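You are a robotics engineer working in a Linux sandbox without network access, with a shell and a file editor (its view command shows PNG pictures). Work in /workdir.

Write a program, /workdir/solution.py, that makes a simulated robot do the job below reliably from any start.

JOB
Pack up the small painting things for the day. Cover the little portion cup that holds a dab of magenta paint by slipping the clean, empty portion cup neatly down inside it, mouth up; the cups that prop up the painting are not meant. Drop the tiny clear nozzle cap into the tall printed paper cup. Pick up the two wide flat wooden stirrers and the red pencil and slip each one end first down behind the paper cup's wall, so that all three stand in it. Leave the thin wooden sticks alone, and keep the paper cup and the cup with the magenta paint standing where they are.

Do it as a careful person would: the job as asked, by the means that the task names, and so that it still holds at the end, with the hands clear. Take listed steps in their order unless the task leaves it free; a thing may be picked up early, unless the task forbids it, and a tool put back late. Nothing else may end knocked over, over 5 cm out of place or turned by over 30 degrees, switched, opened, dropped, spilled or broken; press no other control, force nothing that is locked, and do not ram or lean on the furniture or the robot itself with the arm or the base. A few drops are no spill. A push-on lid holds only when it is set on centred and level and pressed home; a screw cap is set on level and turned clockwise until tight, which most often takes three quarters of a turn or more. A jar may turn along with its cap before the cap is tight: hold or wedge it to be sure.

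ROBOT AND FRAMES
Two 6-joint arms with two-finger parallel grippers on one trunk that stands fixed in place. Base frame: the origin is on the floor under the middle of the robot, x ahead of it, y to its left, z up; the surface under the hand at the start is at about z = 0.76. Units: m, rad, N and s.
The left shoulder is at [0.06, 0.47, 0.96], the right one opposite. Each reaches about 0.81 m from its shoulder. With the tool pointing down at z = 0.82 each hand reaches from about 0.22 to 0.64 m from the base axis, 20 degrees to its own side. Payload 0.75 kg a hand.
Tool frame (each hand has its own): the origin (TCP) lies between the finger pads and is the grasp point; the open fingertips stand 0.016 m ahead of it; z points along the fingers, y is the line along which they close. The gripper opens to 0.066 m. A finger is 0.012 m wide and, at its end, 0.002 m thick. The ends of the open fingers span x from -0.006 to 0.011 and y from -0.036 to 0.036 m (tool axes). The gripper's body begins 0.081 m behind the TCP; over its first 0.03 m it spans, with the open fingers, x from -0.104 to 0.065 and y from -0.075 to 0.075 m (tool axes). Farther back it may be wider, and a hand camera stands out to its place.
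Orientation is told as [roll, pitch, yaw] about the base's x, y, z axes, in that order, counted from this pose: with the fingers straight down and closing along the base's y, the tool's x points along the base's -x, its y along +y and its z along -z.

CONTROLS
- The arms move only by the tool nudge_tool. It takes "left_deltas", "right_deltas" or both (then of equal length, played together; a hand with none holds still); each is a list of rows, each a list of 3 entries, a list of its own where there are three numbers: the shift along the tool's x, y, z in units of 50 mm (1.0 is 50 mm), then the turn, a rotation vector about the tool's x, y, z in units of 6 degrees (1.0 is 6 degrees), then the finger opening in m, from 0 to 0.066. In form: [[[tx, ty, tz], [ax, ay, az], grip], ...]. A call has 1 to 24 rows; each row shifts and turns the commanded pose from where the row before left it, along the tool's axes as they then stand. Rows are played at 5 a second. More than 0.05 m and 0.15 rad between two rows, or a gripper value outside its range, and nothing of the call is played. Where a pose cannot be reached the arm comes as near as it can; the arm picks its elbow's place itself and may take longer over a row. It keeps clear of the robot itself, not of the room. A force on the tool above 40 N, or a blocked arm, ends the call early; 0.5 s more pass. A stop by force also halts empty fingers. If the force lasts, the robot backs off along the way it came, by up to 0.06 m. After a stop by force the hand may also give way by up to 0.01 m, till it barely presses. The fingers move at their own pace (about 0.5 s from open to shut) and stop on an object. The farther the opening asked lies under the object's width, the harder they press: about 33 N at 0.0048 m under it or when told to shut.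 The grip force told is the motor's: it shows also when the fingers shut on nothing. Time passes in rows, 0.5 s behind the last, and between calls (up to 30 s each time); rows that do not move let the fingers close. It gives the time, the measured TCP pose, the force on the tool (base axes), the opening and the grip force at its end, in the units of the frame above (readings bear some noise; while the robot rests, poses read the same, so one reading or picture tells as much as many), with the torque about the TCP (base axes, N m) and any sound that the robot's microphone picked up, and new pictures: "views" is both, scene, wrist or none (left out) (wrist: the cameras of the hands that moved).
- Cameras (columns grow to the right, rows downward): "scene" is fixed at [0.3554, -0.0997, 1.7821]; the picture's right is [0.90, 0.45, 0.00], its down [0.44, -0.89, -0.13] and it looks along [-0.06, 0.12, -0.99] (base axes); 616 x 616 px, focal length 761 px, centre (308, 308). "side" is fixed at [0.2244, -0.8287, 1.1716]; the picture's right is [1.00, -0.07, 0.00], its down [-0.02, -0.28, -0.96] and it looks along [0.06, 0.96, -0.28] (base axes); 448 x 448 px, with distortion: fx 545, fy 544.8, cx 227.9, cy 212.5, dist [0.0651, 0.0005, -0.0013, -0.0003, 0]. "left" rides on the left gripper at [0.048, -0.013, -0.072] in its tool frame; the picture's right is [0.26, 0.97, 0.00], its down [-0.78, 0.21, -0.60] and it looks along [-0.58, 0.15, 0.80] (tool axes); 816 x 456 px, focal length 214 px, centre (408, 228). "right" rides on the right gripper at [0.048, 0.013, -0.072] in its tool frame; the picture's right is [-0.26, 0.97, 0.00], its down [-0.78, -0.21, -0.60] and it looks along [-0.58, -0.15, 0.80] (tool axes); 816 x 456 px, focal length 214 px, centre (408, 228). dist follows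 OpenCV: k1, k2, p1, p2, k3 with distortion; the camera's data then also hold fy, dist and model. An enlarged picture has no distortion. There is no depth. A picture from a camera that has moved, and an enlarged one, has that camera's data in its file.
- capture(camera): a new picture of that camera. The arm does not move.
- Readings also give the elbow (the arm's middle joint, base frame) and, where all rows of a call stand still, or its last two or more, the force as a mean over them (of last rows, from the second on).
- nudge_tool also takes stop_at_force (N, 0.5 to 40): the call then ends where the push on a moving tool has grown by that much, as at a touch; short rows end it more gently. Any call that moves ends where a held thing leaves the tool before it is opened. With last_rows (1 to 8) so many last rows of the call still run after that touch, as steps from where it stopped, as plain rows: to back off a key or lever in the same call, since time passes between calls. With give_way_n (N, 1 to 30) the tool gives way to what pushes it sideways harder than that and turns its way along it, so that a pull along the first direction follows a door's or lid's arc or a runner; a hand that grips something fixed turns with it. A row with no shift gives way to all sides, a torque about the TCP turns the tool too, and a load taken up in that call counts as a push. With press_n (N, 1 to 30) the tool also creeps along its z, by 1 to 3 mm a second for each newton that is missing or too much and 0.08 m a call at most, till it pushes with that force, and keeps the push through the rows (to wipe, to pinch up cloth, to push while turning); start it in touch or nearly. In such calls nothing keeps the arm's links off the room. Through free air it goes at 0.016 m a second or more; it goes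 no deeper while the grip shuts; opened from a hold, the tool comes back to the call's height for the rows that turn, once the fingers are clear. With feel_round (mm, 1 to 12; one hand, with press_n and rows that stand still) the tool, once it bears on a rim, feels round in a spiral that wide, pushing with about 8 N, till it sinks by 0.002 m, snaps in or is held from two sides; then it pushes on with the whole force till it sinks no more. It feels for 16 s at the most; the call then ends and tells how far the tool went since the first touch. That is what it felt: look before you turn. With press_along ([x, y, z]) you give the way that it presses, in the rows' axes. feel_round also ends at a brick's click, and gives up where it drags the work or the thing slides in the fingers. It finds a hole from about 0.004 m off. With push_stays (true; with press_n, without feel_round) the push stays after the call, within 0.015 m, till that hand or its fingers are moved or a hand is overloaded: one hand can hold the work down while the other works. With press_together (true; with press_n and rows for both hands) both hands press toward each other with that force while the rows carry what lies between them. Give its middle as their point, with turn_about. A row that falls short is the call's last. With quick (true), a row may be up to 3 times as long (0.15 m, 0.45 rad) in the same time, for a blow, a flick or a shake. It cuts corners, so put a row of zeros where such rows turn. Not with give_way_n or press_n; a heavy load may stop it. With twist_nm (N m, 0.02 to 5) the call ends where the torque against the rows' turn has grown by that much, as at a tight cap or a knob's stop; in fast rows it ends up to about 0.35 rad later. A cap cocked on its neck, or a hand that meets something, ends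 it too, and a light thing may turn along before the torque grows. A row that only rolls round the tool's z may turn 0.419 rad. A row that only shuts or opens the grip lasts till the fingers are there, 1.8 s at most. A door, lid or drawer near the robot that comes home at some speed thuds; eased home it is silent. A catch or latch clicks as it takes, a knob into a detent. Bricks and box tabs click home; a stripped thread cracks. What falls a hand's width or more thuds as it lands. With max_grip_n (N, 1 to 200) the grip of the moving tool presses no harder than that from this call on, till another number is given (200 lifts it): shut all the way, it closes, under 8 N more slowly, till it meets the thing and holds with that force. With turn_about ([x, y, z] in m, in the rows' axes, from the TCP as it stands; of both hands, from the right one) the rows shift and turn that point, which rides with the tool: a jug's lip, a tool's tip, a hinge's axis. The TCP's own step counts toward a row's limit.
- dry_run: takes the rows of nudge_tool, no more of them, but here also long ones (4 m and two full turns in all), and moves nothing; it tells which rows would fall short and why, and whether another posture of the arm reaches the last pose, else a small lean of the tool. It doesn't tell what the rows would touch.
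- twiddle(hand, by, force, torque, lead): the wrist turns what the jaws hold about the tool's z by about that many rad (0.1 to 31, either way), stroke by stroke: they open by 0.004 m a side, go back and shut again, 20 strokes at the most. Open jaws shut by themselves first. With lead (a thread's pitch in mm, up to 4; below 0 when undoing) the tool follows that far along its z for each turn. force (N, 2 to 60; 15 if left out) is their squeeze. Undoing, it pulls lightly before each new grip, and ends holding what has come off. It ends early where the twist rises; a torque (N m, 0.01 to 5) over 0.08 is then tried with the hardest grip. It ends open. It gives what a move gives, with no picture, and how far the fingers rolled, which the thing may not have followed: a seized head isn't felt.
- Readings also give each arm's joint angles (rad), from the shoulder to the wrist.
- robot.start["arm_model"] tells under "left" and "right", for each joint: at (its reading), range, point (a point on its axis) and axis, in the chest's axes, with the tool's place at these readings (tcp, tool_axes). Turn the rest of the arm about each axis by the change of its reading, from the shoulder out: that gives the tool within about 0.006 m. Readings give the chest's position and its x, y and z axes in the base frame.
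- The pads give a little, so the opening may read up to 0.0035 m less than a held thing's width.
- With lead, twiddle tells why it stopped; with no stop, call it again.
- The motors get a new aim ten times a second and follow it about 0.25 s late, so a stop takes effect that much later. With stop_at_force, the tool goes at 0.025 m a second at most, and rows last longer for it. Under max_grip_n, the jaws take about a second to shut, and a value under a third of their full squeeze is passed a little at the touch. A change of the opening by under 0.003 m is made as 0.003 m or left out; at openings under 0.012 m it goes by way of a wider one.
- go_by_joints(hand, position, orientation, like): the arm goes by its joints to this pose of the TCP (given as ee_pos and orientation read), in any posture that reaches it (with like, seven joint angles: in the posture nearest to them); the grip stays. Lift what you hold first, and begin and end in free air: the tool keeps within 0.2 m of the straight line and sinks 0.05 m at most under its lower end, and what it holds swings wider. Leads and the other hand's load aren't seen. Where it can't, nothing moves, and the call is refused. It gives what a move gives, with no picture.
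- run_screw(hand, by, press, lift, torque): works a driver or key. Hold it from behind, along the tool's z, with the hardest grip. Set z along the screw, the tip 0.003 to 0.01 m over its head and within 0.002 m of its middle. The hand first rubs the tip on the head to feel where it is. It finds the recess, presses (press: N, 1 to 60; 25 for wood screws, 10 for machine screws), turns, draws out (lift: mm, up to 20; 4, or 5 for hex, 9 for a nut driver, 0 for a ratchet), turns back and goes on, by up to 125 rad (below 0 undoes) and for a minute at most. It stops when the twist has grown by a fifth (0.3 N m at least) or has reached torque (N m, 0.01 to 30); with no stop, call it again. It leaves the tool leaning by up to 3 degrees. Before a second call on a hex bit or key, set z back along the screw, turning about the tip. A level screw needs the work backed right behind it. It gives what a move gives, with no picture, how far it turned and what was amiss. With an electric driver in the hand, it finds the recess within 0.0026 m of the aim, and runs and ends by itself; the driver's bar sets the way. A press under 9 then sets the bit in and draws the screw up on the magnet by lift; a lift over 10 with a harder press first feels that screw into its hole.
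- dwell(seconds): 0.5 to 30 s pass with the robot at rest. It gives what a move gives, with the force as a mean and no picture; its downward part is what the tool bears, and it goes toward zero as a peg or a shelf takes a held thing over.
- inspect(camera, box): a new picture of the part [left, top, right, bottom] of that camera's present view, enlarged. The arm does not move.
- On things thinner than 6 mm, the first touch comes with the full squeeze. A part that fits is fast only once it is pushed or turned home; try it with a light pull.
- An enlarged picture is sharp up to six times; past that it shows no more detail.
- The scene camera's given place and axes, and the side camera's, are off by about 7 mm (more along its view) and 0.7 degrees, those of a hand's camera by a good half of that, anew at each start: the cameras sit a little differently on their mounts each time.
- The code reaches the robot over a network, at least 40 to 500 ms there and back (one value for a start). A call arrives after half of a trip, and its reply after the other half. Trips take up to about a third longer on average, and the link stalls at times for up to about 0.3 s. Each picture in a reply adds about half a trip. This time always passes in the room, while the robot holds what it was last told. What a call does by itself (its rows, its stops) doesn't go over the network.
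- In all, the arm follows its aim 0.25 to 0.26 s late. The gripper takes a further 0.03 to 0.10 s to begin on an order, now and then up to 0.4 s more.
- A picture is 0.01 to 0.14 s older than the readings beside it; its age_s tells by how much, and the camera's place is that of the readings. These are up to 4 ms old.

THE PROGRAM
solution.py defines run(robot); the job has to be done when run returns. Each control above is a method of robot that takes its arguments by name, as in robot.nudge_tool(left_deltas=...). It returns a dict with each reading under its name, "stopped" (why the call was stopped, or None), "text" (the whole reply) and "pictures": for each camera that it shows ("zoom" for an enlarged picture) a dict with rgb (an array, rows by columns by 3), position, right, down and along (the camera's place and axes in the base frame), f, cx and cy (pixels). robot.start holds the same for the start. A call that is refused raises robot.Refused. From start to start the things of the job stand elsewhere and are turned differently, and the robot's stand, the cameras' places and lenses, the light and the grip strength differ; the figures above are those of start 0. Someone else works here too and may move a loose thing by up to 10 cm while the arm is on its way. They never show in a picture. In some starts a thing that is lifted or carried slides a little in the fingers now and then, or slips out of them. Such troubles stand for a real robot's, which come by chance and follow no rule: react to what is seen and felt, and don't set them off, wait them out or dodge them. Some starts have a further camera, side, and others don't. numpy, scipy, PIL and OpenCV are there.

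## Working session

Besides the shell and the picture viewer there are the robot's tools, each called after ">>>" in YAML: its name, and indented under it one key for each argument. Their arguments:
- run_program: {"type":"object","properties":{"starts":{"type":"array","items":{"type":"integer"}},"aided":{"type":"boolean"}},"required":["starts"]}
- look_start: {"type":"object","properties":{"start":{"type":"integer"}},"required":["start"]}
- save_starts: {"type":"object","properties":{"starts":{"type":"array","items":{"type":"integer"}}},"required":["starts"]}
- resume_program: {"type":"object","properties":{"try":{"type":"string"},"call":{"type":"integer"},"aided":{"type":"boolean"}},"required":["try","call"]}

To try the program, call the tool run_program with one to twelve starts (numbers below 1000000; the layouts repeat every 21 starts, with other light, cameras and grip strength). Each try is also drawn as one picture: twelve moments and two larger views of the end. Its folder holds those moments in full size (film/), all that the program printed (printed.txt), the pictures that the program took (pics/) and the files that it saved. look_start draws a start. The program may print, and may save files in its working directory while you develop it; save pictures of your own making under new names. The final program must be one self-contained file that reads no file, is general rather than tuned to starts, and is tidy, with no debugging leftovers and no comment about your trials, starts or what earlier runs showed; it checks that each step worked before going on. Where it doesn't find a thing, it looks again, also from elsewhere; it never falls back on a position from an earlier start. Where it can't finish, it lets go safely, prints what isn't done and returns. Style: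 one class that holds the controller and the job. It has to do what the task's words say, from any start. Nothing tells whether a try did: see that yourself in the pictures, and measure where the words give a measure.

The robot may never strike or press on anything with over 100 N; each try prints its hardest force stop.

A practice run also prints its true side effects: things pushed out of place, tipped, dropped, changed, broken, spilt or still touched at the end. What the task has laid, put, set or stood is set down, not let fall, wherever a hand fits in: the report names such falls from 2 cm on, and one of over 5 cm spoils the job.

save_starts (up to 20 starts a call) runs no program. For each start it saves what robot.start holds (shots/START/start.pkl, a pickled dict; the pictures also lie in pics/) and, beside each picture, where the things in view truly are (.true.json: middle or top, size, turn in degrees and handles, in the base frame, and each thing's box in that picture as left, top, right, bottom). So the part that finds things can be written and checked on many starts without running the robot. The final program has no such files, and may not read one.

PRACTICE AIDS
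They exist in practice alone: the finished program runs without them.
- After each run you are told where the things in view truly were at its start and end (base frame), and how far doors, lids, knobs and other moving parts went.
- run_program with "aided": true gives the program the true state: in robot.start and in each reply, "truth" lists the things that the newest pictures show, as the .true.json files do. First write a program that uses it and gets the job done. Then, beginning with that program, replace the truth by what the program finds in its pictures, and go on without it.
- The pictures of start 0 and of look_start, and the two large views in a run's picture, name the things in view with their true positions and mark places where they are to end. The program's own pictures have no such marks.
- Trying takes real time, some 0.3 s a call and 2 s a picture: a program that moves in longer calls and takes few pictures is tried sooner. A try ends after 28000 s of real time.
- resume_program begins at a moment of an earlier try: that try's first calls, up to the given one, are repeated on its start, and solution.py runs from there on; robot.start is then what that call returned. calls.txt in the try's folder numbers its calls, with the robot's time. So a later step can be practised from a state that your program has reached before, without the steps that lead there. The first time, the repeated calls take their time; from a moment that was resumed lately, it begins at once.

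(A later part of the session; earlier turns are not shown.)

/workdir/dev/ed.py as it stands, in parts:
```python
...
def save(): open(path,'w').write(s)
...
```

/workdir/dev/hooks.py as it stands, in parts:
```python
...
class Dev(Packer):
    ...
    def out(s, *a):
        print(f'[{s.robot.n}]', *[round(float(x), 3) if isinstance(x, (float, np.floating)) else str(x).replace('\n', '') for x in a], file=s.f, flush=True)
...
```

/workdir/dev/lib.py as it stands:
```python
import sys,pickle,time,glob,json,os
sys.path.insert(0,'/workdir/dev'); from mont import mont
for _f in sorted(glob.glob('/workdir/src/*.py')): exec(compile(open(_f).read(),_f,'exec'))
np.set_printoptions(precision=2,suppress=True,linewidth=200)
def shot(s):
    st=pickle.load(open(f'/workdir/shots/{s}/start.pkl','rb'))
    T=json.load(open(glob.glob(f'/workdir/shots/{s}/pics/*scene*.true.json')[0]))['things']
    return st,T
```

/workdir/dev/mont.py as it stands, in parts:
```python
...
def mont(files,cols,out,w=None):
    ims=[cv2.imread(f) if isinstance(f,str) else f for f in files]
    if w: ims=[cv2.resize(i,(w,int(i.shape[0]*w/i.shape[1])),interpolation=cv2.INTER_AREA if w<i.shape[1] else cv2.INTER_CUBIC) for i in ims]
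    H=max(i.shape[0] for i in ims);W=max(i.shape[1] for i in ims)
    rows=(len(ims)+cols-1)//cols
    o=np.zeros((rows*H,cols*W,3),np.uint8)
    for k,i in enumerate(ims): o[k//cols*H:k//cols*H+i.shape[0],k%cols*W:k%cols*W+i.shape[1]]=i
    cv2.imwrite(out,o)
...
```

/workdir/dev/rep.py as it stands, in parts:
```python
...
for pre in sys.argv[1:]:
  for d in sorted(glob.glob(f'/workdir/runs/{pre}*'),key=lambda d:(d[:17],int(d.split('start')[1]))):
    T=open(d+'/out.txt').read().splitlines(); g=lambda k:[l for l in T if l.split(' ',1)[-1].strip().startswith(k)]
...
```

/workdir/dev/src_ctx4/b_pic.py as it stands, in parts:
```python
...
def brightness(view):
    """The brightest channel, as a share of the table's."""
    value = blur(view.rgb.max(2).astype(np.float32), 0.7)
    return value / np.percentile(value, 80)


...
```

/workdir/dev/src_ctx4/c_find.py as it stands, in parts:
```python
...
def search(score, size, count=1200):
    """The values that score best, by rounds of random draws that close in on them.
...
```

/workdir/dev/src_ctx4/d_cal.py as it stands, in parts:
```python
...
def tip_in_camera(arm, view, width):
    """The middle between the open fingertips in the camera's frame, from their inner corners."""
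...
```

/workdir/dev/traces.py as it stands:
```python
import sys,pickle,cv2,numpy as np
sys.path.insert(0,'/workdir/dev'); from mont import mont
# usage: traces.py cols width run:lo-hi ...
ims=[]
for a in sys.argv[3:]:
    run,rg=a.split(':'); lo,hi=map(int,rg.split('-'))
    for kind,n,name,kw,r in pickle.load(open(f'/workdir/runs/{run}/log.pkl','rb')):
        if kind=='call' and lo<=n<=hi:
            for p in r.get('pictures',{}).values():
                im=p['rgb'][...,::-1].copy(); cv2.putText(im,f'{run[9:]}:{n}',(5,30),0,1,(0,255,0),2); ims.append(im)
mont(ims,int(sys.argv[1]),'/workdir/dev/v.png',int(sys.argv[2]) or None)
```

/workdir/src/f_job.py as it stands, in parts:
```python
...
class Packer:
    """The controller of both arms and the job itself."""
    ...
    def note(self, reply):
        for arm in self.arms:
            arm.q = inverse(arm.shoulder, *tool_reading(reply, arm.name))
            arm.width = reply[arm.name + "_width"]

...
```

```bash
cd /workdir; grep -h " cam " runs/017_start21/out.txt | cut -c1-200; grep -h " cam " runs/01[3-7]*/out.txt | awk '{print $2,$4,$5,$6,$7}' | cut -d o -f1 | tr '\n' ' '; echo; python3 dev/traces.py 3 600 017_start21:43-47 017_start21:7-7 017_start21:9-9 017_start21:40-40; python3 - <<'EOF'
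import pickle,numpy as np
np.set_printoptions(precision=3,suppress=True,linewidth=200)
L=pickle.load(open('/workdir/runs/017_start22/log.pkl','rb'))
for k,n,name,kw,r in L:
    if k=='call' and (79<=n<=86 or 160<=n<=169) and 'right_ee_pos' in r:
        print(n,name,len(kw.get('right_deltas',[])),r['right_ee_pos'],r['right_orientation'],r['right_ft_force'],r['right_torque'],r['right_joint angles'],r['right_width'],bool(r['stopped']))
        if n in (83,165): print(r['text'][:600]); print(np.array([np.r_[a,b] for a,b,c in kw['right_deltas']]))
EOF
```

```text
[34] left cam [ 0.72 -3.59  0.12] off [ 0.23  0.08  0.87 -0.21 -0.71 -2.33 -0.22  0.02 -0.  ] [ 0.12  1.51  0.28 -2.74  2.67 -0.05] [ 0.46  0.14 -0.11]
[34] right cam [ 2.68  6.75 -5.86] off [ 0.42 -0.46  0.48  0.85 -1.9   1.51  0.2   0.01 -0.  ] [ 0.17 -1.24 -0.06  0.15  0.19  0.01] [-0.05 -0.3   0.06]
left [-0.15 1.31 1.58]  right [ 1.05 3.09 -1.97] left [ 1.06 -1.1 -0.21] right [ 0.51 -0.89 -3.93] left [-2.33 4.24 2.88]  right [ 2.62 1.73 -5.66] left [ 1.04 3.06 -2.8 right [-3.67 -2.61 2.45]  left [ 3.3 1.65 -5.76] right [ 0.36 -0.62 2.61] left [ 1.05 0.71 -3.21] right [ 2.23 -1.92 0.11] left [-3.91 -1.57 -0.63]  right [ 7.63 6.41 -13.09] left [-1.25 -2.88 -2.8 ] right [-0.6 -0.18 6.38]  left [ 3.08 1.17 -7.59] right [1.31 5.3 0.02]  left [ 1.4 2.25 -3.14] right [-6.69 -0.53 10.39]  left [-6.91 0.89 1.89]  right [-4.82 -0.22 2.39]  left [-1.24 1.92 -0.17]  right [-4. -0.22 -2.33]  left [0.05 1.37 4.75]  right [0.75 0.83 2.97]  left [ 1.53 -1.18 -2.31] right [-2.81 -4.42 0.95]  left [ 0.58 -0. 1.51] right [ 5.26 -0.32 -1.56] left [ 0.72 -3.59 0.12] right [ 2.68 6.75 -5.86] left [ 4.46 1.92 -6.51] right [-6.69 1.94 4.79]  left [ 3.79 -1.28 -1.26] right [0.7 1.59 0.27]  left [ 4.89 3.58 -1.68] right [ 1.75 -2.97 -0.17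] left [-3.88 4.03 3.26]  right [-2.75 1.4 4.29]  left [-0.4 -1.63 -0.05]  right [-1.31 3.55 -1.3 ] left [-0.13 0.25 0.78]  right [-1.25 4.07 3.21]  left [-1.12 -1.32 -9.16]  right [ 0.99 -4.65 2.02] 
80 nudge_tool 7 [0.3658, -0.0873, 0.8281] [0.025, -0.014, 1.126] [-1.5, -1.4, -8.2] [0.24, -0.16, 0.02] [0.885, 0.623, 0.0, 1.438, 0.031, 1.073, -0.257] 0.0145 False
81 nudge_tool 18 [0.5221, 0.0252, 0.9143] [0.028, -0.557, 1.023] [-27.5, -24.8, -2.7] [0.06, -0.2, -0.03] [0.773, 0.93, 0.0, 0.665, 0.187, 1.018, -0.314] 0.0145 False
83 nudge_tool 6 [0.5202, 0.0199, 0.916] [0.028, -0.555, 1.021] [-25.6, -24.5, -4.4] [0.15, -0.22, 0.0] [0.77, 0.894, 0.0, 0.73, 0.19, 0.991, -0.321] 0.0145 True
time_s: 172.7
left_ee_pos: [0.2487, 0.4202, 1.0481]
left_orientation: [-0.003, -0.401, -1.352]
left_ft_force: [0.0, -0.5, 1.3]
left_torque: [-0.04, 0.09, -0.01]
left_width: 0.066
left_gripper_force: 0.1
left_joint angles: [-0.152, -0.62, 0.0, 2.213, 0.4, 1.527, -1.52]
left_elbow: [-0.064, 0.451, 1.239]
right_ee_pos: [0.5202, 0.0199, 0.916]
right_orientation: [0.028, -0.555, 1.021]
right_ft_force: [-25.6, -24.5, -4.4]
right_torque: [0.15, -0.22, 0.0]
right_width: 0.0145
right_gripper_force: 7.1
right_joint angles: [0.77, 0.894, 0.0, 0.73, 0.19, 0.991, -0.321]
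right_elbow: [0.255, -0.2809, 1.102
[[-0.186 -0.011 -0.457  0.099 -0.335 -0.012]
 [ 0.089  0.002 -0.044 -0.011  0.02  -0.041]
 [ 0.108 -0.002 -0.053 -0.     0.028  0.015]
 [ 0.091 -0.002 -0.044 -0.001  0.023  0.012]
 [ 0.063 -0.001 -0.03  -0.001  0.016  0.008]
 [ 0.     0.     0.     0.     0.     0.   ]]
84 nudge_tool 3 [0.5203, 0.02, 0.9162] [0.028, -0.555, 1.021] [-23.0, -22.2, -3.7] [0.18, -0.23, -0.02] [0.77, 0.895, 0.0, 0.728, 0.19, 0.993, -0.321] 0.0145 False
85 nudge_tool 16 [0.3689, -0.0816, 0.8581] [0.016, -0.047, 1.124] [3.3, 3.4, 3.1] [0.26, -0.16, -0.04] [0.888, 0.578, 0.0, 1.41, 0.03, 1.115, -0.25] 0.0145 False
86 nudge_tool 17 [0.3705, -0.0801, 0.792] [0.012, -0.05, 1.121] [2.7, 4.4, 5.7] [-0.22, 0.21, -0.06] [0.888, 0.689, 0.0, 1.452, 0.03, 0.955, -0.25] 0.0145 False
160 nudge_tool 8 [0.3884, -0.0417, 0.8254] [0.021, -0.189, 1.159] [-0.7, -1.7, -9.5] [0.28, -0.2, -0.02] [0.892, 0.684, 0.0, 1.347, 0.086, 0.937, -0.314] 0.0147 False
161 nudge_tool 17 [0.5217, 0.0248, 0.9144] [0.036, -0.55, 1.014] [-26.8, -26.3, -4.4] [0.22, -0.14, 0.0] [0.773, 0.932, 0.0, 0.66, 0.188, 1.028, -0.307] 0.0147 False
163 nudge_tool 6 [0.5196, 0.0189, 0.9168] [0.035, -0.552, 1.019] [-25.0, -24.5, -4.2] [0.18, -0.2, -0.01] [0.768, 0.894, 0.0, 0.728, 0.195, 1.0, -0.323] 0.0147 True
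164 nudge_tool 3 [0.5196, 0.0191, 0.9167] [0.035, -0.552, 1.019] [-22.9, -22.8, -2.9] [0.21, -0.16, 0.01] [0.768, 0.894, 0.0, 0.726, 0.195, 1.002, -0.323] 0.0147 False
165 nudge_tool 19 [0.5173, 0.0214, 0.9363] [0.021, -0.578, 1.028] [-17.6, -17.7, -1.9] [-0.03, -0.09, -0.01] [0.775, 0.86, 0.0, 0.733, 0.188, 1.0, -0.318] 0.0147 True
time_s: 358.1
left_ee_pos: [0.2486, 0.4196, 1.0483]
left_orientation: [-0.002, -0.401, -1.354]
left_ft_force: [0.6, 0.5, 0.6]
left_torque: [0.03, -0.04, -0.04]
left_width: 0.066
left_gripper_force: 0.1
left_joint angles: [-0.148, -0.62, 0.0, 2.213, 0.4, 1.525, -1.518]
left_elbow: [-0.064, 0.451, 1.239]
right_ee_pos: [0.5173, 0.0214, 0.9363]
right_orientation: [0.021, -0.578, 1.028]
right_ft_force: [-17.6, -17.7, -1.9]
right_torque: [-0.03, -0.09, -0.01]
right_width: 0.0147
right_gripper_force: 6.1
right_joint angles: [0.775, 0.86, 0.0, 0.733, 0.188, 1.0, -0.318]
right_elbow: [0.2501, -0.284, 1
[[-0.255  0.045 -0.385  0.061 -0.299 -0.078]
 [-0.254  0.045 -0.385  0.06  -0.3   -0.077]
 [-0.095  0.037 -0.21   0.053 -0.094 -0.069]
 [-0.08   0.077 -0.24   0.027 -0.074 -0.073]
 [-0.056  0.112 -0.272  0.024 -0.042 -0.096]
 [-0.018  0.157 -0.295  0.031 -0.022 -0.128]
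 [ 0.151  0.238 -0.24  -0.017  0.204 -0.168]
 [ 0.325  0.251 -0.019 -0.063  0.414 -0.115]
 [ 0.358  0.198  0.148 -0.08   0.461 -0.114]
 [ 0.342  0.161  0.219 -0.084  0.456 -0.087]
 [ 0.261  0.074  0.327 -0.085  0.394 -0.018]
 [ 0.258  0.075  0.326 -0.085  0.394 -0.02 ]
 [ 0.278  0.113  0.246 -0.072  0.393 -0.059]
 [ 0.243  0.094  0.235 -0.067  0.356 -0.048]
 [ 0.205  0.077  0.218 -0.059  0.309 -0.038]
 [ 0.172  0.061  0.201 -0.053  0.268 -0.028]
 [ 0.139  0.043  0.194 -0.049  0.232 -0.015]
 [ 0.128  0.038  0.183 -0.046  0.216 -0.013]
 [ 0.     0.     0.     0.     0.     0.   ]]
166 nudge_tool 3 [0.5175, 0.0214, 0.936] [0.023, -0.578, 1.028] [-16.7, -16.1, -0.8] [0.03, -0.07, -0.02] [0.775, 0.86, 0.0, 0.733, 0.188, 1.0, -0.318] 0.0147 False
167 nudge_tool 14 [0.5118, 0.0206, 0.9526] [0.007, -0.59, 1.044] [-24.9, -23.2, -6.3] [0.14, -0.28, 0.0] [0.782, 0.819, 0.0, 0.763, 0.18, 0.997, -0.319] 0.0147 True
168 nudge_tool 3 [0.5127, 0.0205, 0.9522] [0.008, -0.59, 1.042] [-21.7, -19.6, -4.2] [0.09, -0.26, -0.06] [0.78, 0.82, 0.0, 0.759, 0.182, 0.998, -0.319] 0.0147 False
169 nudge_tool 14 [0.3946, -0.0372, 0.8592] [0.012, -0.224, 1.15] [3.0, 3.3, 5.8] [-0.3, 0.18, -0.02] [0.887, 0.639, 0.0, 1.314, 0.084, 0.979, -0.305] 0.0147 False
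```

View /workdir/dev/v.png

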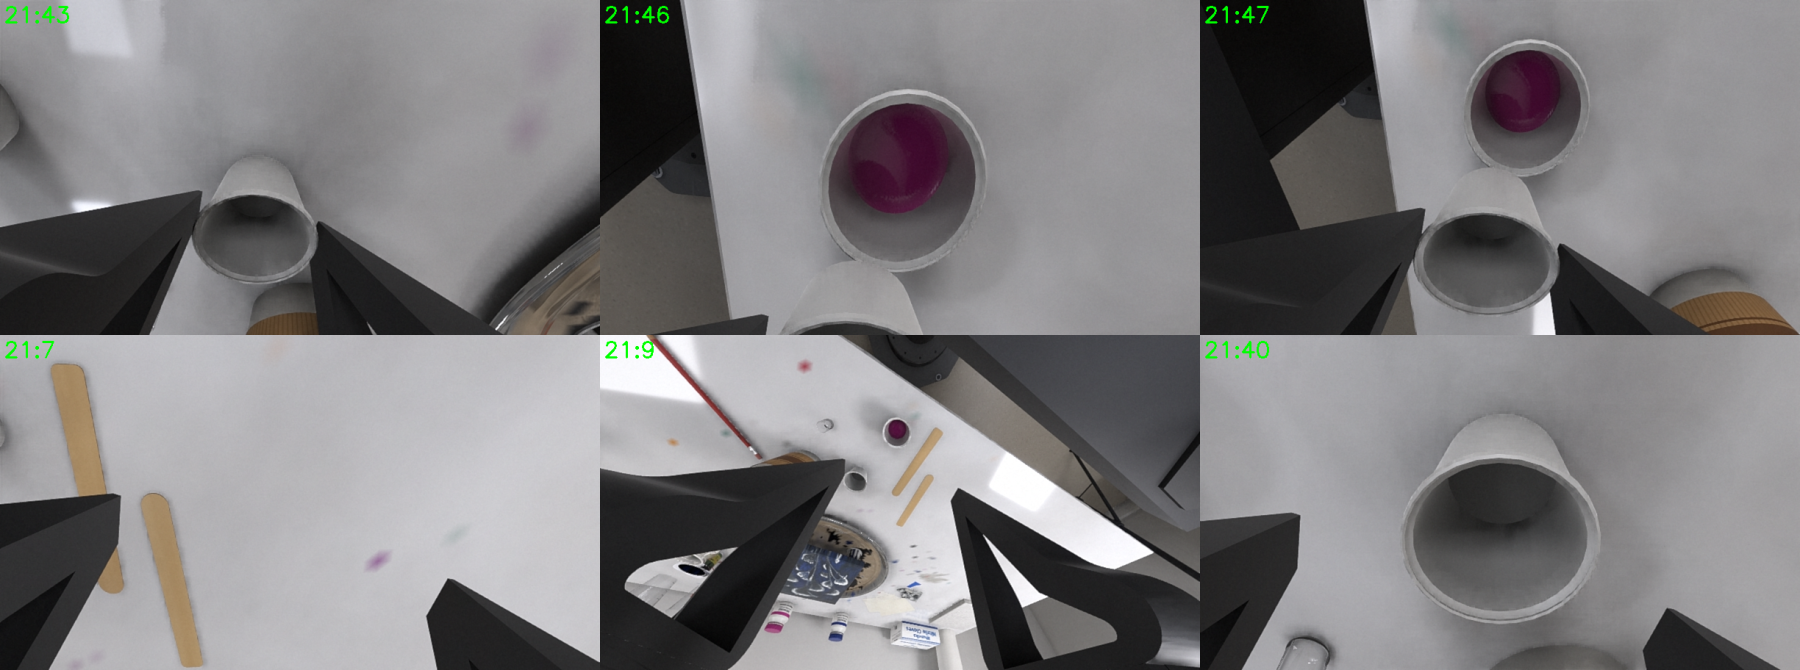

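```bash
cd /workdir; cat > dev/t24.py <<'EOF'
exec(open('/workdir/dev/lib.py').read())
rows=[]
for d in sorted(glob.glob('/workdir/runs/01[3-7]*')):
    for k,n,name,kw,r in pickle.load(open(d+'/log.pkl','rb')):
        if k=='call' and name=='nudge_tool':
            for a in ('left','right'):
                if a+'_deltas' in kw:
                    q=np.array(r[a+'_joint angles'])[[0,1,3,4,5,6]]
                    rows.append((int(d.split('start')[1]),n,*q,*r[a+'_ft_force'],r[a+'_ee_pos'][2]))
R=np.array(rows); np.save('/tmp/F.npy',R)
F=np.linalg.norm(R[:,8:11],axis=1); e=R[:,4]
for lo in np.r_[np.arange(0.5,1.3,0.05),np.arange(1.3,2.7,0.2)]:
    m=(e>=lo)&(e<lo+(0.05 if lo<1.29 else 0.2))
    if m.any(): print(round(lo,2),m.sum(),np.percentile(F[m],[50,90,100]).round(1),sorted(set(R[m&(F>0.8*F[m].max()),0].astype(int).tolist())))
EOF
python3 dev/t24.py; cat > dev/t25.py <<'EOF'
exec(open('/workdir/dev/lib.py').read())
class R0:
    def __init__(s,start): s.start=start
def tips(run):
    L=pickle.load(open(f'/workdir/runs/{run}/log.pkl','rb')); P=Packer(R0(L[0][4])); out=[]
    for k,n,cam,v,r in L:
        if k=='call' and 'left_ee_pos' in r: P.note(r)
        if k=='zoom' and n<34 and cam!='scene':
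            arm=P.arms[cam=='right']; v=Record(**v); out.append((n,arm,v,tip_in_camera(arm,v,arm.width)))
    return out
if __name__=='__main__':
  for d in sorted(glob.glob('/workdir/runs/01[3-7]*')):
    print(d[14:],*[f"{arm.name[0]}{n}:{None if t is None else np.round(-arm.camera_axes@(t-arm.tip_in_camera)*1e3,1)}" for n,arm,v,t in tips(d[14:])])
EOF
python3 dev/t25.py
```

```text
0.5 1 [20.6 20.6 20.6] [3]
0.65 22 [28.  36.3 37.8] [4, 17, 22, 23]
0.7 12 [31.6 35.3 35.7] [22]
0.75 19 [10.7 34.6 37.7] [3, 22, 23, 28]
0.8 26 [24.4 32.6 33.8] [2, 15, 19, 20, 22, 24, 28]
0.85 41 [10.1 26.9 34.6] [3, 11, 26]
0.9 69 [ 9.9 28.8 32.9] [0, 3, 9, 11, 19, 20, 22, 23, 24, 28]
0.95 161 [17.9 27.6 30.5] [0, 2, 3, 4, 9, 10, 11, 13, 15, 16, 17, 18, 19, 20, 21, 22, 23, 24, 25, 26, 27, 28]
1.0 113 [ 9.6 23.1 31.8] [0, 10, 21, 28]
1.05 163 [14.9 26.7 29.4] [0, 2, 3, 4, 9, 11, 12, 15, 16, 17, 18, 19, 20, 21, 22, 23, 24, 25, 26, 27, 28]
1.1 92 [ 9.4 23.3 27. ] [0, 9, 15, 17, 18, 19, 20, 21, 24, 28]
1.15 147 [ 9.9 21.7 27.5] [3, 11, 13, 16, 17, 21, 26, 27, 28]
1.2 172 [10.2 22.1 26.1] [0, 2, 3, 4, 10, 11, 12, 16, 17, 18, 19, 21, 22, 25, 26, 27, 28]
1.25 256 [ 8.6 19.9 24.5] [2, 3, 4, 15, 18, 19, 21, 22, 25, 26, 27]
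1.3 582 [12.4 20.7 25.5] [0, 3, 4, 9, 10, 11, 15, 16, 17, 18, 19, 20, 21, 22, 23, 24, 25, 26, 27, 28]
1.5 512 [11.  18.1 22.6] [0, 4, 9, 11, 12, 13, 15, 18, 19, 20, 21, 22, 23, 24, 25, 27, 28]
1.7 691 [ 9.7 16.3 20.2] [0, 2, 3, 4, 9, 10, 11, 12, 13, 15, 16, 17, 18, 19, 20, 21, 22, 23, 24, 25, 26, 27, 28]
1.9 247 [12.  14.4 19.3] [0, 15, 16, 20, 21, 23, 26, 27]
2.1 244 [11.9 13.1 14.5] [0, 2, 3, 4, 9, 10, 11, 12, 13, 15, 16, 17, 18, 19, 20, 21, 22, 23, 24, 25, 26, 27, 28]
2.3 4 [ 5.6  9.6 10.4] [19]
013_start10 l7:[-0.2  1.3  1.5] l10:None l13:[-0.1  1.3  1.6] r22:[ 1.1  3.1 -1.9] r25:None r28:[ 1.   3.1 -2. ]
013_start9 l11:[ 1.  -1.  -0.1] l14:[ 1.1 -1.1 -0.3] r25:[ 0.5 -0.9 -3.9] r28:[ 0.5 -0.9 -3.9]
014_start11 l7:[-2.4  4.2  2.9] l10:[-2.3  4.2  2.9] r21:[ 2.6  1.7 -5.7] r24:[ 2.6  1.7 -5.7]
014_start12 l7:[ 1.   3.1 -2.8] l10:[ 1.1  3.1 -2.8] r21:[-3.7 -2.6  2.5] r24:[-3.7 -2.6  2.5]
014_start13 l7:[ 3.3  1.6 -5.8] l10:[ 3.3  1.6 -5.8] r21:[ 0.4 -0.6  2.6] r24:[ 0.4 -0.6  2.6]
014_start15 l7:[ 1.1  0.7 -3.2] l10:[ 1.   0.7 -3.2] r21:[ 2.2 -1.9  0.1] r24:[ 2.2 -1.9  0.1]
014_start16 l7:[-4.  -1.5 -0.4] l10:[-3.8 -1.6 -0.8] r21:[ 3.1  1.4 -3.4] r24:[ 12.2  11.4 -22.8]
014_start17 l7:[-1.3 -2.9 -2.8] l10:[-1.3 -2.9 -2.8] r21:[-0.6 -0.2  6.4] r24:[-0.6 -0.2  6.4]
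015_start18 l7:[ 3.   1.2 -7.5] l10:[ 3.1  1.1 -7.7] r21:[1.3 5.3 0. ] r24:[1.3 5.3 0. ]
015_start19 l7:[ 1.4  2.3 -3.1] l10:[ 1.4  2.2 -3.1] r21:[-6.7 -0.5 10.4] r24:[-6.7 -0.5 10.4]
015_start20 l7:None l10:[-7.   0.8  1.8] l13:None l16:[-6.8  0.9  2. ] r23:[-4.8 -0.2  2.4] r26:[-4.8 -0.3  2.4]
016_start0 l7:[-1.2  1.9 -0.1] l10:[-1.2  1.9 -0.2] r21:[-4.  -0.2 -2.3] r24:[-4.  -0.2 -2.3]
016_start2 l7:[0.1 1.3 4.7] l10:[-0.   1.4  4.8] r21:[0.7 0.8 3.1] r24:[0.8 0.8 2.9]
016_start3 l7:[ 1.5 -1.2 -2.3] l10:[ 1.6 -1.2 -2.3] r21:None r24:None r27:[-2.8 -4.4  0.8] r30:[-2.8 -4.5  1.1]
016_start4 l7:[ 0.6 -0.   1.5] l10:[ 0.6 -0.   1.5] r21:[ 5.3 -0.3 -1.6] r24:[ 5.3 -0.3 -1.6]
017_start21 l7:[-3.   0.2  6.4] l10:[ 4.5 -7.4 -6.1] r21:[ 2.7  6.7 -5.9] r24:[ 2.7  6.7 -5.9]
017_start22 l7:[ 4.5  1.9 -6.5] l10:[ 4.5  1.9 -6.5] r21:None r24:[-6.7  1.9  4.8] r27:None r30:[-6.7  1.9  4.8]
017_start23 l7:[ 3.7 -1.3 -1.3] l10:[ 3.8 -1.3 -1.3] r21:[0.7 1.6 0.3] r24:[0.7 1.6 0.2]
017_start24 l7:[ 4.2  4.2 -0.4] l10:[ 5.6  2.9 -3. ] r21:[ 1.1 -2.7  0.9] r24:None r27:[ 2.4 -3.2 -1.2]
017_start25 l7:[-3.9  4.   3.3] l10:[-3.9  4.   3.2] r21:[-2.7  1.4  4.3] r24:[-2.8  1.4  4.3]
017_start26 l7:[-0.4 -1.6 -0. ] l10:[-0.4 -1.6 -0.1] r21:[-1.3  3.5 -1.3] r24:[-1.3  3.5 -1.3]
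017_start27 l8:[-0.   0.3  0.7] l11:[-0.2  0.2  0.9] r22:[-1.2  4.1  3.2] r25:[-1.2  4.1  3.2]
017_start28 l7:[-1.1 -1.3 -9.2] l10:[-1.1 -1.3 -9.2] r21:[ 1.1 -4.7  1.9] r24:[ 0.9 -4.6  2.1]
```

```bash
cd /workdir; cat > /tmp/t.py <<'EOF'
import sys; sys.argv=['x']; __name__='x'
exec(open('/workdir/dev/t25.py').read())
ims=[]
for run in ['017_start21','017_start24','014_start16']:
    for n,arm,v,t in tips(run):
        if (run[-2:],arm.name) in (('21','right'),('16','left')): continue
        im=v.rgb[...,::-1].copy()
        m=brightness(v)<0.52
        im[m]=(im[m]*0.6+np.array([100,0,0])).astype(np.uint8)
        cv2.putText(im,f'{run[-2:]}:{n}',(5,30),0,1,(0,255,0),2); ims.append(im)
mont(ims,3,'/workdir/dev/v.png',600)
EOF
python3 /tmp/t.py
```

```text
(no output)
```

View /workdir/dev/v.png

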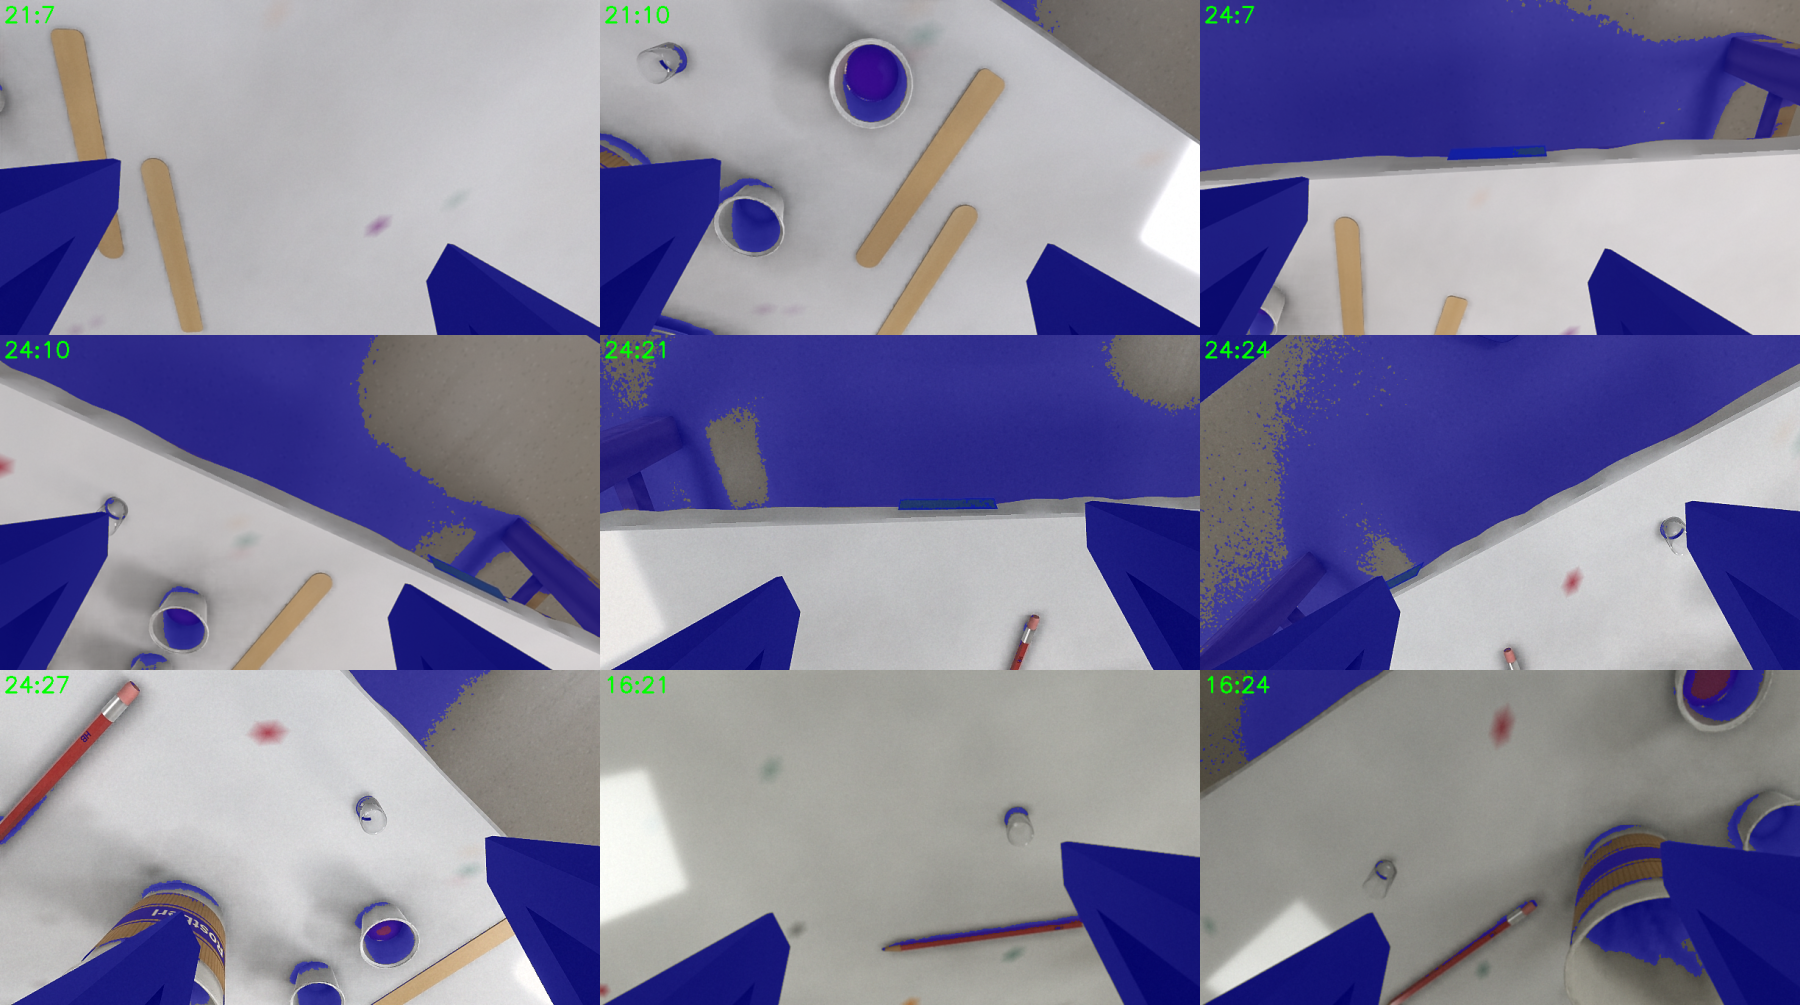

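```bash
cd /workdir; grep -E "taken|STOPPED|touch|lifted|plan|find_again wide" runs/017_start21/out.txt | cut -c1-150 | sed -n 12,90p; grep -h "taken" runs/01[3-7]*/out.txt | awk '$0~/ w 1[6-9]/' | grep -o "w [0-9.]*" | sort | uniq -c | tr '\n' ' '
```

```text
[164] taken right [338.36 -39.74 780.09] w 14.4 F [ 0.  -1.1  4.8] 4.0
[180] plan -0.261 left 0 1 0.209
[184] find_again wide stirrer 0.845 [[ 0.81  0.17  0.  ] [ 0.79 -0.16  0.  ]]
[186] find_again wide stirrer 0.699 [[0.61 0.38 0.  ] [0.61 0.38 0.  ]]
[192] touch0 [ 0.47 -0.95  0.89]
[193] touch [-0.14 -0.74 -1.71]
[194] touch [ 0.16 -0.74 -3.72]
[195] touch [-0.05 -0.53 -6.53]
[196] touch [-0.05 -0.53 -6.73]
[198] taken left [398.18 117.52 769.48] w 17.1 F [-4.8  6.1  5.9] 16.1
[201] STOPPED stopped in row 9 (left hand): the held thing left the tool; the commanded pose is now the measured one
[210] plan -0.263 left 0 1 0.209
[214] find_again wide stirrer 0.84 [[0.04 0.9  0.  ] [0.02 0.47 0.  ]]
[216] find_again wide stirrer 0.704 [[ 0.79 -0.18  0.  ] [ 0.8   0.06  0.  ]]
[224] touch0 [-0.77 -0.27  0.18]
[225] touch [-0.88 -0.17 -1.83]
[226] touch [-1.37 -1.08 -4.05]
[227] touch [-1.57 -1.1  -5.66]
[228] touch [-1.58 -0.69 -6.67]
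[229] touch [-1.58 -0.69 -6.67]
[231] taken left [407.23 115.91 769.56] w 17.1 F [-7.9  8.4  7.4] 15.8
[234] lifted left [404.86 115.68 854.8 ] w 17.1 F [-1.2  1.2 -8.9] 15.4
[236] STOPPED stopped in row 10 (left hand): the held thing left the tool; the commanded pose is now the measured one
[245] plan -0.317 left 1 -1 0.209
[249] find_again wide stirrer 0.971 [[ 0.08  0.88  0.  ] [-0.04 -0.46  0.  ]]
[251] find_again wide stirrer 0.979 [[0.4  0.01 0.  ] [0.43 0.38 0.  ]]
[255] touch0 [-0.61  0.4  -0.27]
[256] touch [-0.4   0.11 -2.69]
[257] touch [-0.31 -0.09 -4.41]
[258] touch [ 0.21 -1.01 -4.3 ]
[260] taken left [346.12 146.76 773.17] w 17.1 F [-3.5  3.4  4.3] 15.7
[263] lifted left [344.5  147.29 860.06] w 17.1 F [ 0.6 -0.5 -9.3] 16.2
[287] plan -0.379 left 0 -1 0.209
[291] find_again wide stirrer 0.973 [[-0.81  0.12  0.  ] [-0.84  0.42  0.  ]]
[293] find_again wide stirrer 0.979 [[0.17 0.39 0.  ] [0.16 0.43 0.  ]]
[296] touch0 [-0.32  1.2  -0.7 ]
[297] touch [-0.08  0.88 -3.12]
[298] touch [-0.07  1.19 -4.53]
[299] touch [ 0.13  0.89 -6.13]
[300] touch [ 0.23  0.78 -6.14]
[302] taken left [352.24 155.02 771.57] w 17.1 F [ 2.5 -2.5  4.4] 16.3
[305] STOPPED stopped in row 8 (left hand): the held thing left the tool; the commanded pose is now the measured one
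[314] plan -0.381 left 0 -1 0.209
[318] find_again wide stirrer 0.973 [[-0.22  0.24  0.  ] [-0.28  0.77  0.  ]]
[320] find_again wide stirrer 0.976 [[-0.2  -0.03  0.  ] [-0.2  -0.    0.  ]]
[328] touch0 [-1.33  1.28 -1.76]
[329] touch [-1.43  1.28 -2.46]
[330] touch [-0.31  0.36 -4.3 ]
[331] touch [-0.09 -0.06 -6.02]
[332] touch [ 0.01 -0.26 -6.02]
[334] taken left [331.41 150.91 771.48] w 17.1 F [0.3 0.7 6. ] 15.7
[336] STOPPED stopped in row 4 (left hand): the held thing left the tool; the commanded pose is now the measured one
[345] plan -0.381 left 0 -1 0.209
[349] find_again wide stirrer 0.973 [[-0.43  0.25  0.  ] [-0.47  0.62  0.  ]]
[351] find_again wide stirrer 0.979 [[0.2  0.01 0.  ] [0.2  0.03 0.  ]]
[359] touch0 [-1.21 -0.32 -0.39]
[360] touch [-1.1  -0.52 -2.1 ]
[361] touch [-0.49 -1.33 -3.92]
[362] touch [-0.59 -1.02 -5.83]
[363] touch [-0.49 -1.13 -5.84]
[365] taken left [331.43 145.93 771.55] w 17.1 F [-1.3  2.3  3.2] 15.6
[367] STOPPED stopped in row 4 (left hand): the held thing left the tool; the commanded pose is now the measured one
[376] plan -0.378 left 0 -1 0.209
[380] find_again wide stirrer 0.976 [[-0.42  0.34  0.  ] [-0.43  0.44  0.  ]]
[382] find_again wide stirrer 0.981 [[0.6  0.04 0.  ] [0.6  0.05 0.  ]]
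[385] touch0 [-0.55  1.25 -0.64]
[386] touch [-0.95  1.47 -3.05]
[387] touch [-0.54  1.16 -4.26]
[388] touch [-0.02  1.36 -5.76]
[389] touch [ 0.07  1.26 -5.77]
[391] taken left [335.86 137.57 771.43] w 17.1 F [-2.5  5.   5.7] 16.1
[393] STOPPED stopped in row 4 (left hand): the held thing left the tool; the commanded pose is now the measured one
[402] plan -0.378 left 0 -1 0.209
[406] find_again wide stirrer 0.976 [[-0.02  0.4   0.  ] [-0.02  0.4   0.  ]]
[408] find_again wide stirrer 0.979 [[ 0.41 -0.11  0.  ] [ 0.37  0.46  0.  ]]
[413] touch0 [0.23 0.36 0.47]
[414] touch [ 1.14 -0.04 -0.84]
[415] touch [ 1.05 -0.34 -2.74]
[416] touch [ 1.26 -0.25 -4.96]
      8 w 17.0      20 w 17.1      19 w 17.2      14 w 17.3 
```

```bash
cd /workdir; cat > dev/picks.py <<'EOF'
exec(open('/workdir/dev/lib.py').read())
import re
for pre in sys.argv[1:]:
  for d in sorted(glob.glob(f'/workdir/runs/{pre}*')):
    T=open(d+'/out.txt').read().splitlines(); L={e[1]:e for e in pickle.load(open(d+'/log.pkl','rb')) if e[0]=='call'}
    for i,l in enumerate(T):
        if ' taken ' in l and ' touch ' in T[i-1]:
            n=int(l[1:l.index(']')]); arm=l.split()[2]; w=float(re.search(r' w ([\d.]+)',l)[1])
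            if w<12: continue
            z=lambda k:L[k][4][arm+'_ee_pos'][2]*1e3
            rest=[x for x in T[i+1:]]; end=next(j for j,x in enumerate(rest) if ' survey ' in x)
            slip=[x for x in rest[:end] if 'MISHAP' in x]
            plan=[x for x in T[:i] if ' plan ' in x][-1].split()[3:]
            s=''
            if slip:
                m=int(slip[0][1:slip[0].index(']')]); s=f"SLIP +{m-n} dt {L[m][4]['time_s']-L[n][4]['time_s']:.1f} dz {z(m)-z(n):.0f} {slip[0][-110:-50]}"
            print(d[14:],n,*plan,'touch',T[i-1].split()[-1].strip(']') or T[i-1].split()[-2],'ease %.1f shut %.1f'%(z(n-1)-z(n-2),z(n)-z(n-1)),'Fz',L[n-2][4][arm+'_ft_force'][2],L[n-1][4][arm+'_ft_force'][2],'w',w,s)
EOF
python3 dev/picks.py 013 014 015 016 017
```

```text
013_start10 157 left 0 1 0.209 touch 0.18 ease 0.0 shut 0.1 Fz 12.1 8.9 w 17.1 
013_start10 204 left 1 1 0.0 touch 0.21 ease 0.0 shut 0.1 Fz 12.1 8.7 w 17.1 
013_start9 131 left 1 1 0.209 touch -0.09 ease 0.0 shut 0.2 Fz 11.6 7.4 w 17.0 
013_start9 168 left 1 1 0.209 touch -0.24 ease 0.0 shut 0.1 Fz 8.2 7.1 w 17.0 
014_start11 106 left 0 1 0.0 touch 0.14 ease 0.0 shut 0.0 Fz 8.9 8.0 w 17.0 
014_start11 142 left 0 1 0.0 touch 0.02 ease 0.0 shut 0.0 Fz 10.5 7.6 w 17.3 
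014_start12 100 left 0 1 0.0 touch -0.36 ease 0.0 shut 0.2 Fz 13.7 8.8 w 17.3 
014_start12 141 left 1 1 0.209 touch -0.52 ease 0.1 shut 0.2 Fz 12.5 7.8 w 17.3 
014_start13 116 left 0 1 0.0 touch -0.88 ease 0.0 shut 0.0 Fz 14.5 10.4 w 17.1 
014_start15 122 left 0 1 0.0 touch -0.15 ease 0.3 shut -0.2 Fz 10.0 5.6 w 17.3 
014_start15 165 left 0 1 0.0 touch 0.07 ease 0.0 shut 0.0 Fz 14.4 10.8 w 17.3 
014_start16 121 left 1 1 0.209 touch -0.07 ease 0.0 shut -0.1 Fz 11.5 6.6 w 17.1 
014_start16 157 left 0 1 0.209 touch 0.07 ease 0.0 shut 0.1 Fz 9.0 6.0 w 17.1 
014_start17 107 left 0 1 0.0 touch 0.34 ease 0.1 shut 0.0 Fz 10.8 7.5 w 17.2 
014_start17 163 left 0 -1 0.0 touch 0.66 ease 0.0 shut -0.1 Fz 7.0 3.9 w 17.2 Traceback (most recent call last):
  File "/workdir/dev/picks.py", line 16, in <module>
    m=int(slip[0][1:slip[0].index(']')]); s=f"SLIP +{m-n} dt {L[m][4]['time_s']-L[n][4]['time_s']:.1f} dz {z(m)-z(n):.0f} {slip[0][-110:-50]}"
                                                              ~~~~~~~^^^^^^^^^^
KeyError: 'time_s'
```

```bash
cd /workdir; python3 dev/traces.py 3 600 017_start21:199-199 017_start21:232-232 017_start21:261-261 017_start21:303-303 017_start21:335-335 017_start21:366-366;  python3 - <<'EOF'
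import pickle
L=pickle.load(open('/workdir/runs/017_start21/log.pkl','rb'))
for k,n,name,kw,r in L:
    if k=='call' and (197<=n<=203 or 333<=n<=338):
        print(n,name,r.get('time_s'),r.get('left_ee_pos'),r.get('left_width'),r.get('left_gripper_force'),[(t['centre'],t['tilt']) for t in r.get('truth',[]) if 'wide' in t['name']], [l for l in r['text'].splitlines() if 'sound' in l])
EOF
```

```text
197 nudge_tool 396.6 [0.393, 0.1108, 0.7751] 0.0331 0.2 [([0.405, 0.16, 0.761], 0), ([0.332, 0.117, 0.761], 0)] []
198 nudge_tool 398.6 [0.393, 0.1124, 0.7749] 0.0171 16.1 [([0.405, 0.16, 0.761], 0), ([0.332, 0.113, 0.761], 0)] []
199 inspect None None None None [([0.405, 0.16, 0.761], 0), ([0.332, 0.113, 0.761], 0)] []
200 nudge_tool 400.5 [0.3907, 0.1126, 0.7923] 0.0171 16.5 [([0.405, 0.16, 0.761], 0), ([0.329, 0.114, 0.778], 0)] []
201 nudge_tool 403.2 [0.3918, 0.1123, 0.862] 0.0 0.1 [([0.405, 0.16, 0.761], 0), ([0.343, 0.116, 0.761], 0)] []
202 nudge_tool 405.0 [0.3919, 0.1122, 0.8616] 0.0122 0.1 [([0.405, 0.16, 0.761], 0), ([0.343, 0.116, 0.761], 0)] []
203 nudge_tool 406.3 [0.3929, 0.111, 0.879] 0.0122 0.2 [([0.405, 0.16, 0.761], 0), ([0.343, 0.116, 0.761], 0)] []
333 nudge_tool 614.6 [0.3243, 0.1451, 0.7764] 0.0334 0.7 [([0.386, 0.153, 0.761], 0), ([0.413, -0.031, 0.839], 95)] []
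334 nudge_tool 616.6 [0.3252, 0.1458, 0.7765] 0.0171 15.7 [([0.387, 0.15, 0.761], 0), ([0.413, -0.031, 0.839], 95)] []
335 inspect None None None None [([0.387, 0.15, 0.761], 0), ([0.413, -0.031, 0.839], 95)] []
336 nudge_tool 618.4 [0.3246, 0.1468, 0.7886] 0.0 0.5 [([0.386, 0.151, 0.761], 0), ([0.413, -0.031, 0.839], 95)] []
337 nudge_tool 619.4 [0.3246, 0.1468, 0.7886] 0.0122 0.1 [([0.386, 0.151, 0.761], 0), ([0.413, -0.031, 0.839], 95)] []
338 nudge_tool 623.0 [0.3252, 0.1446, 0.8773] 0.0122 0.2 [([0.386, 0.151, 0.761], 0), ([0.413, -0.031, 0.839], 95)] []
```

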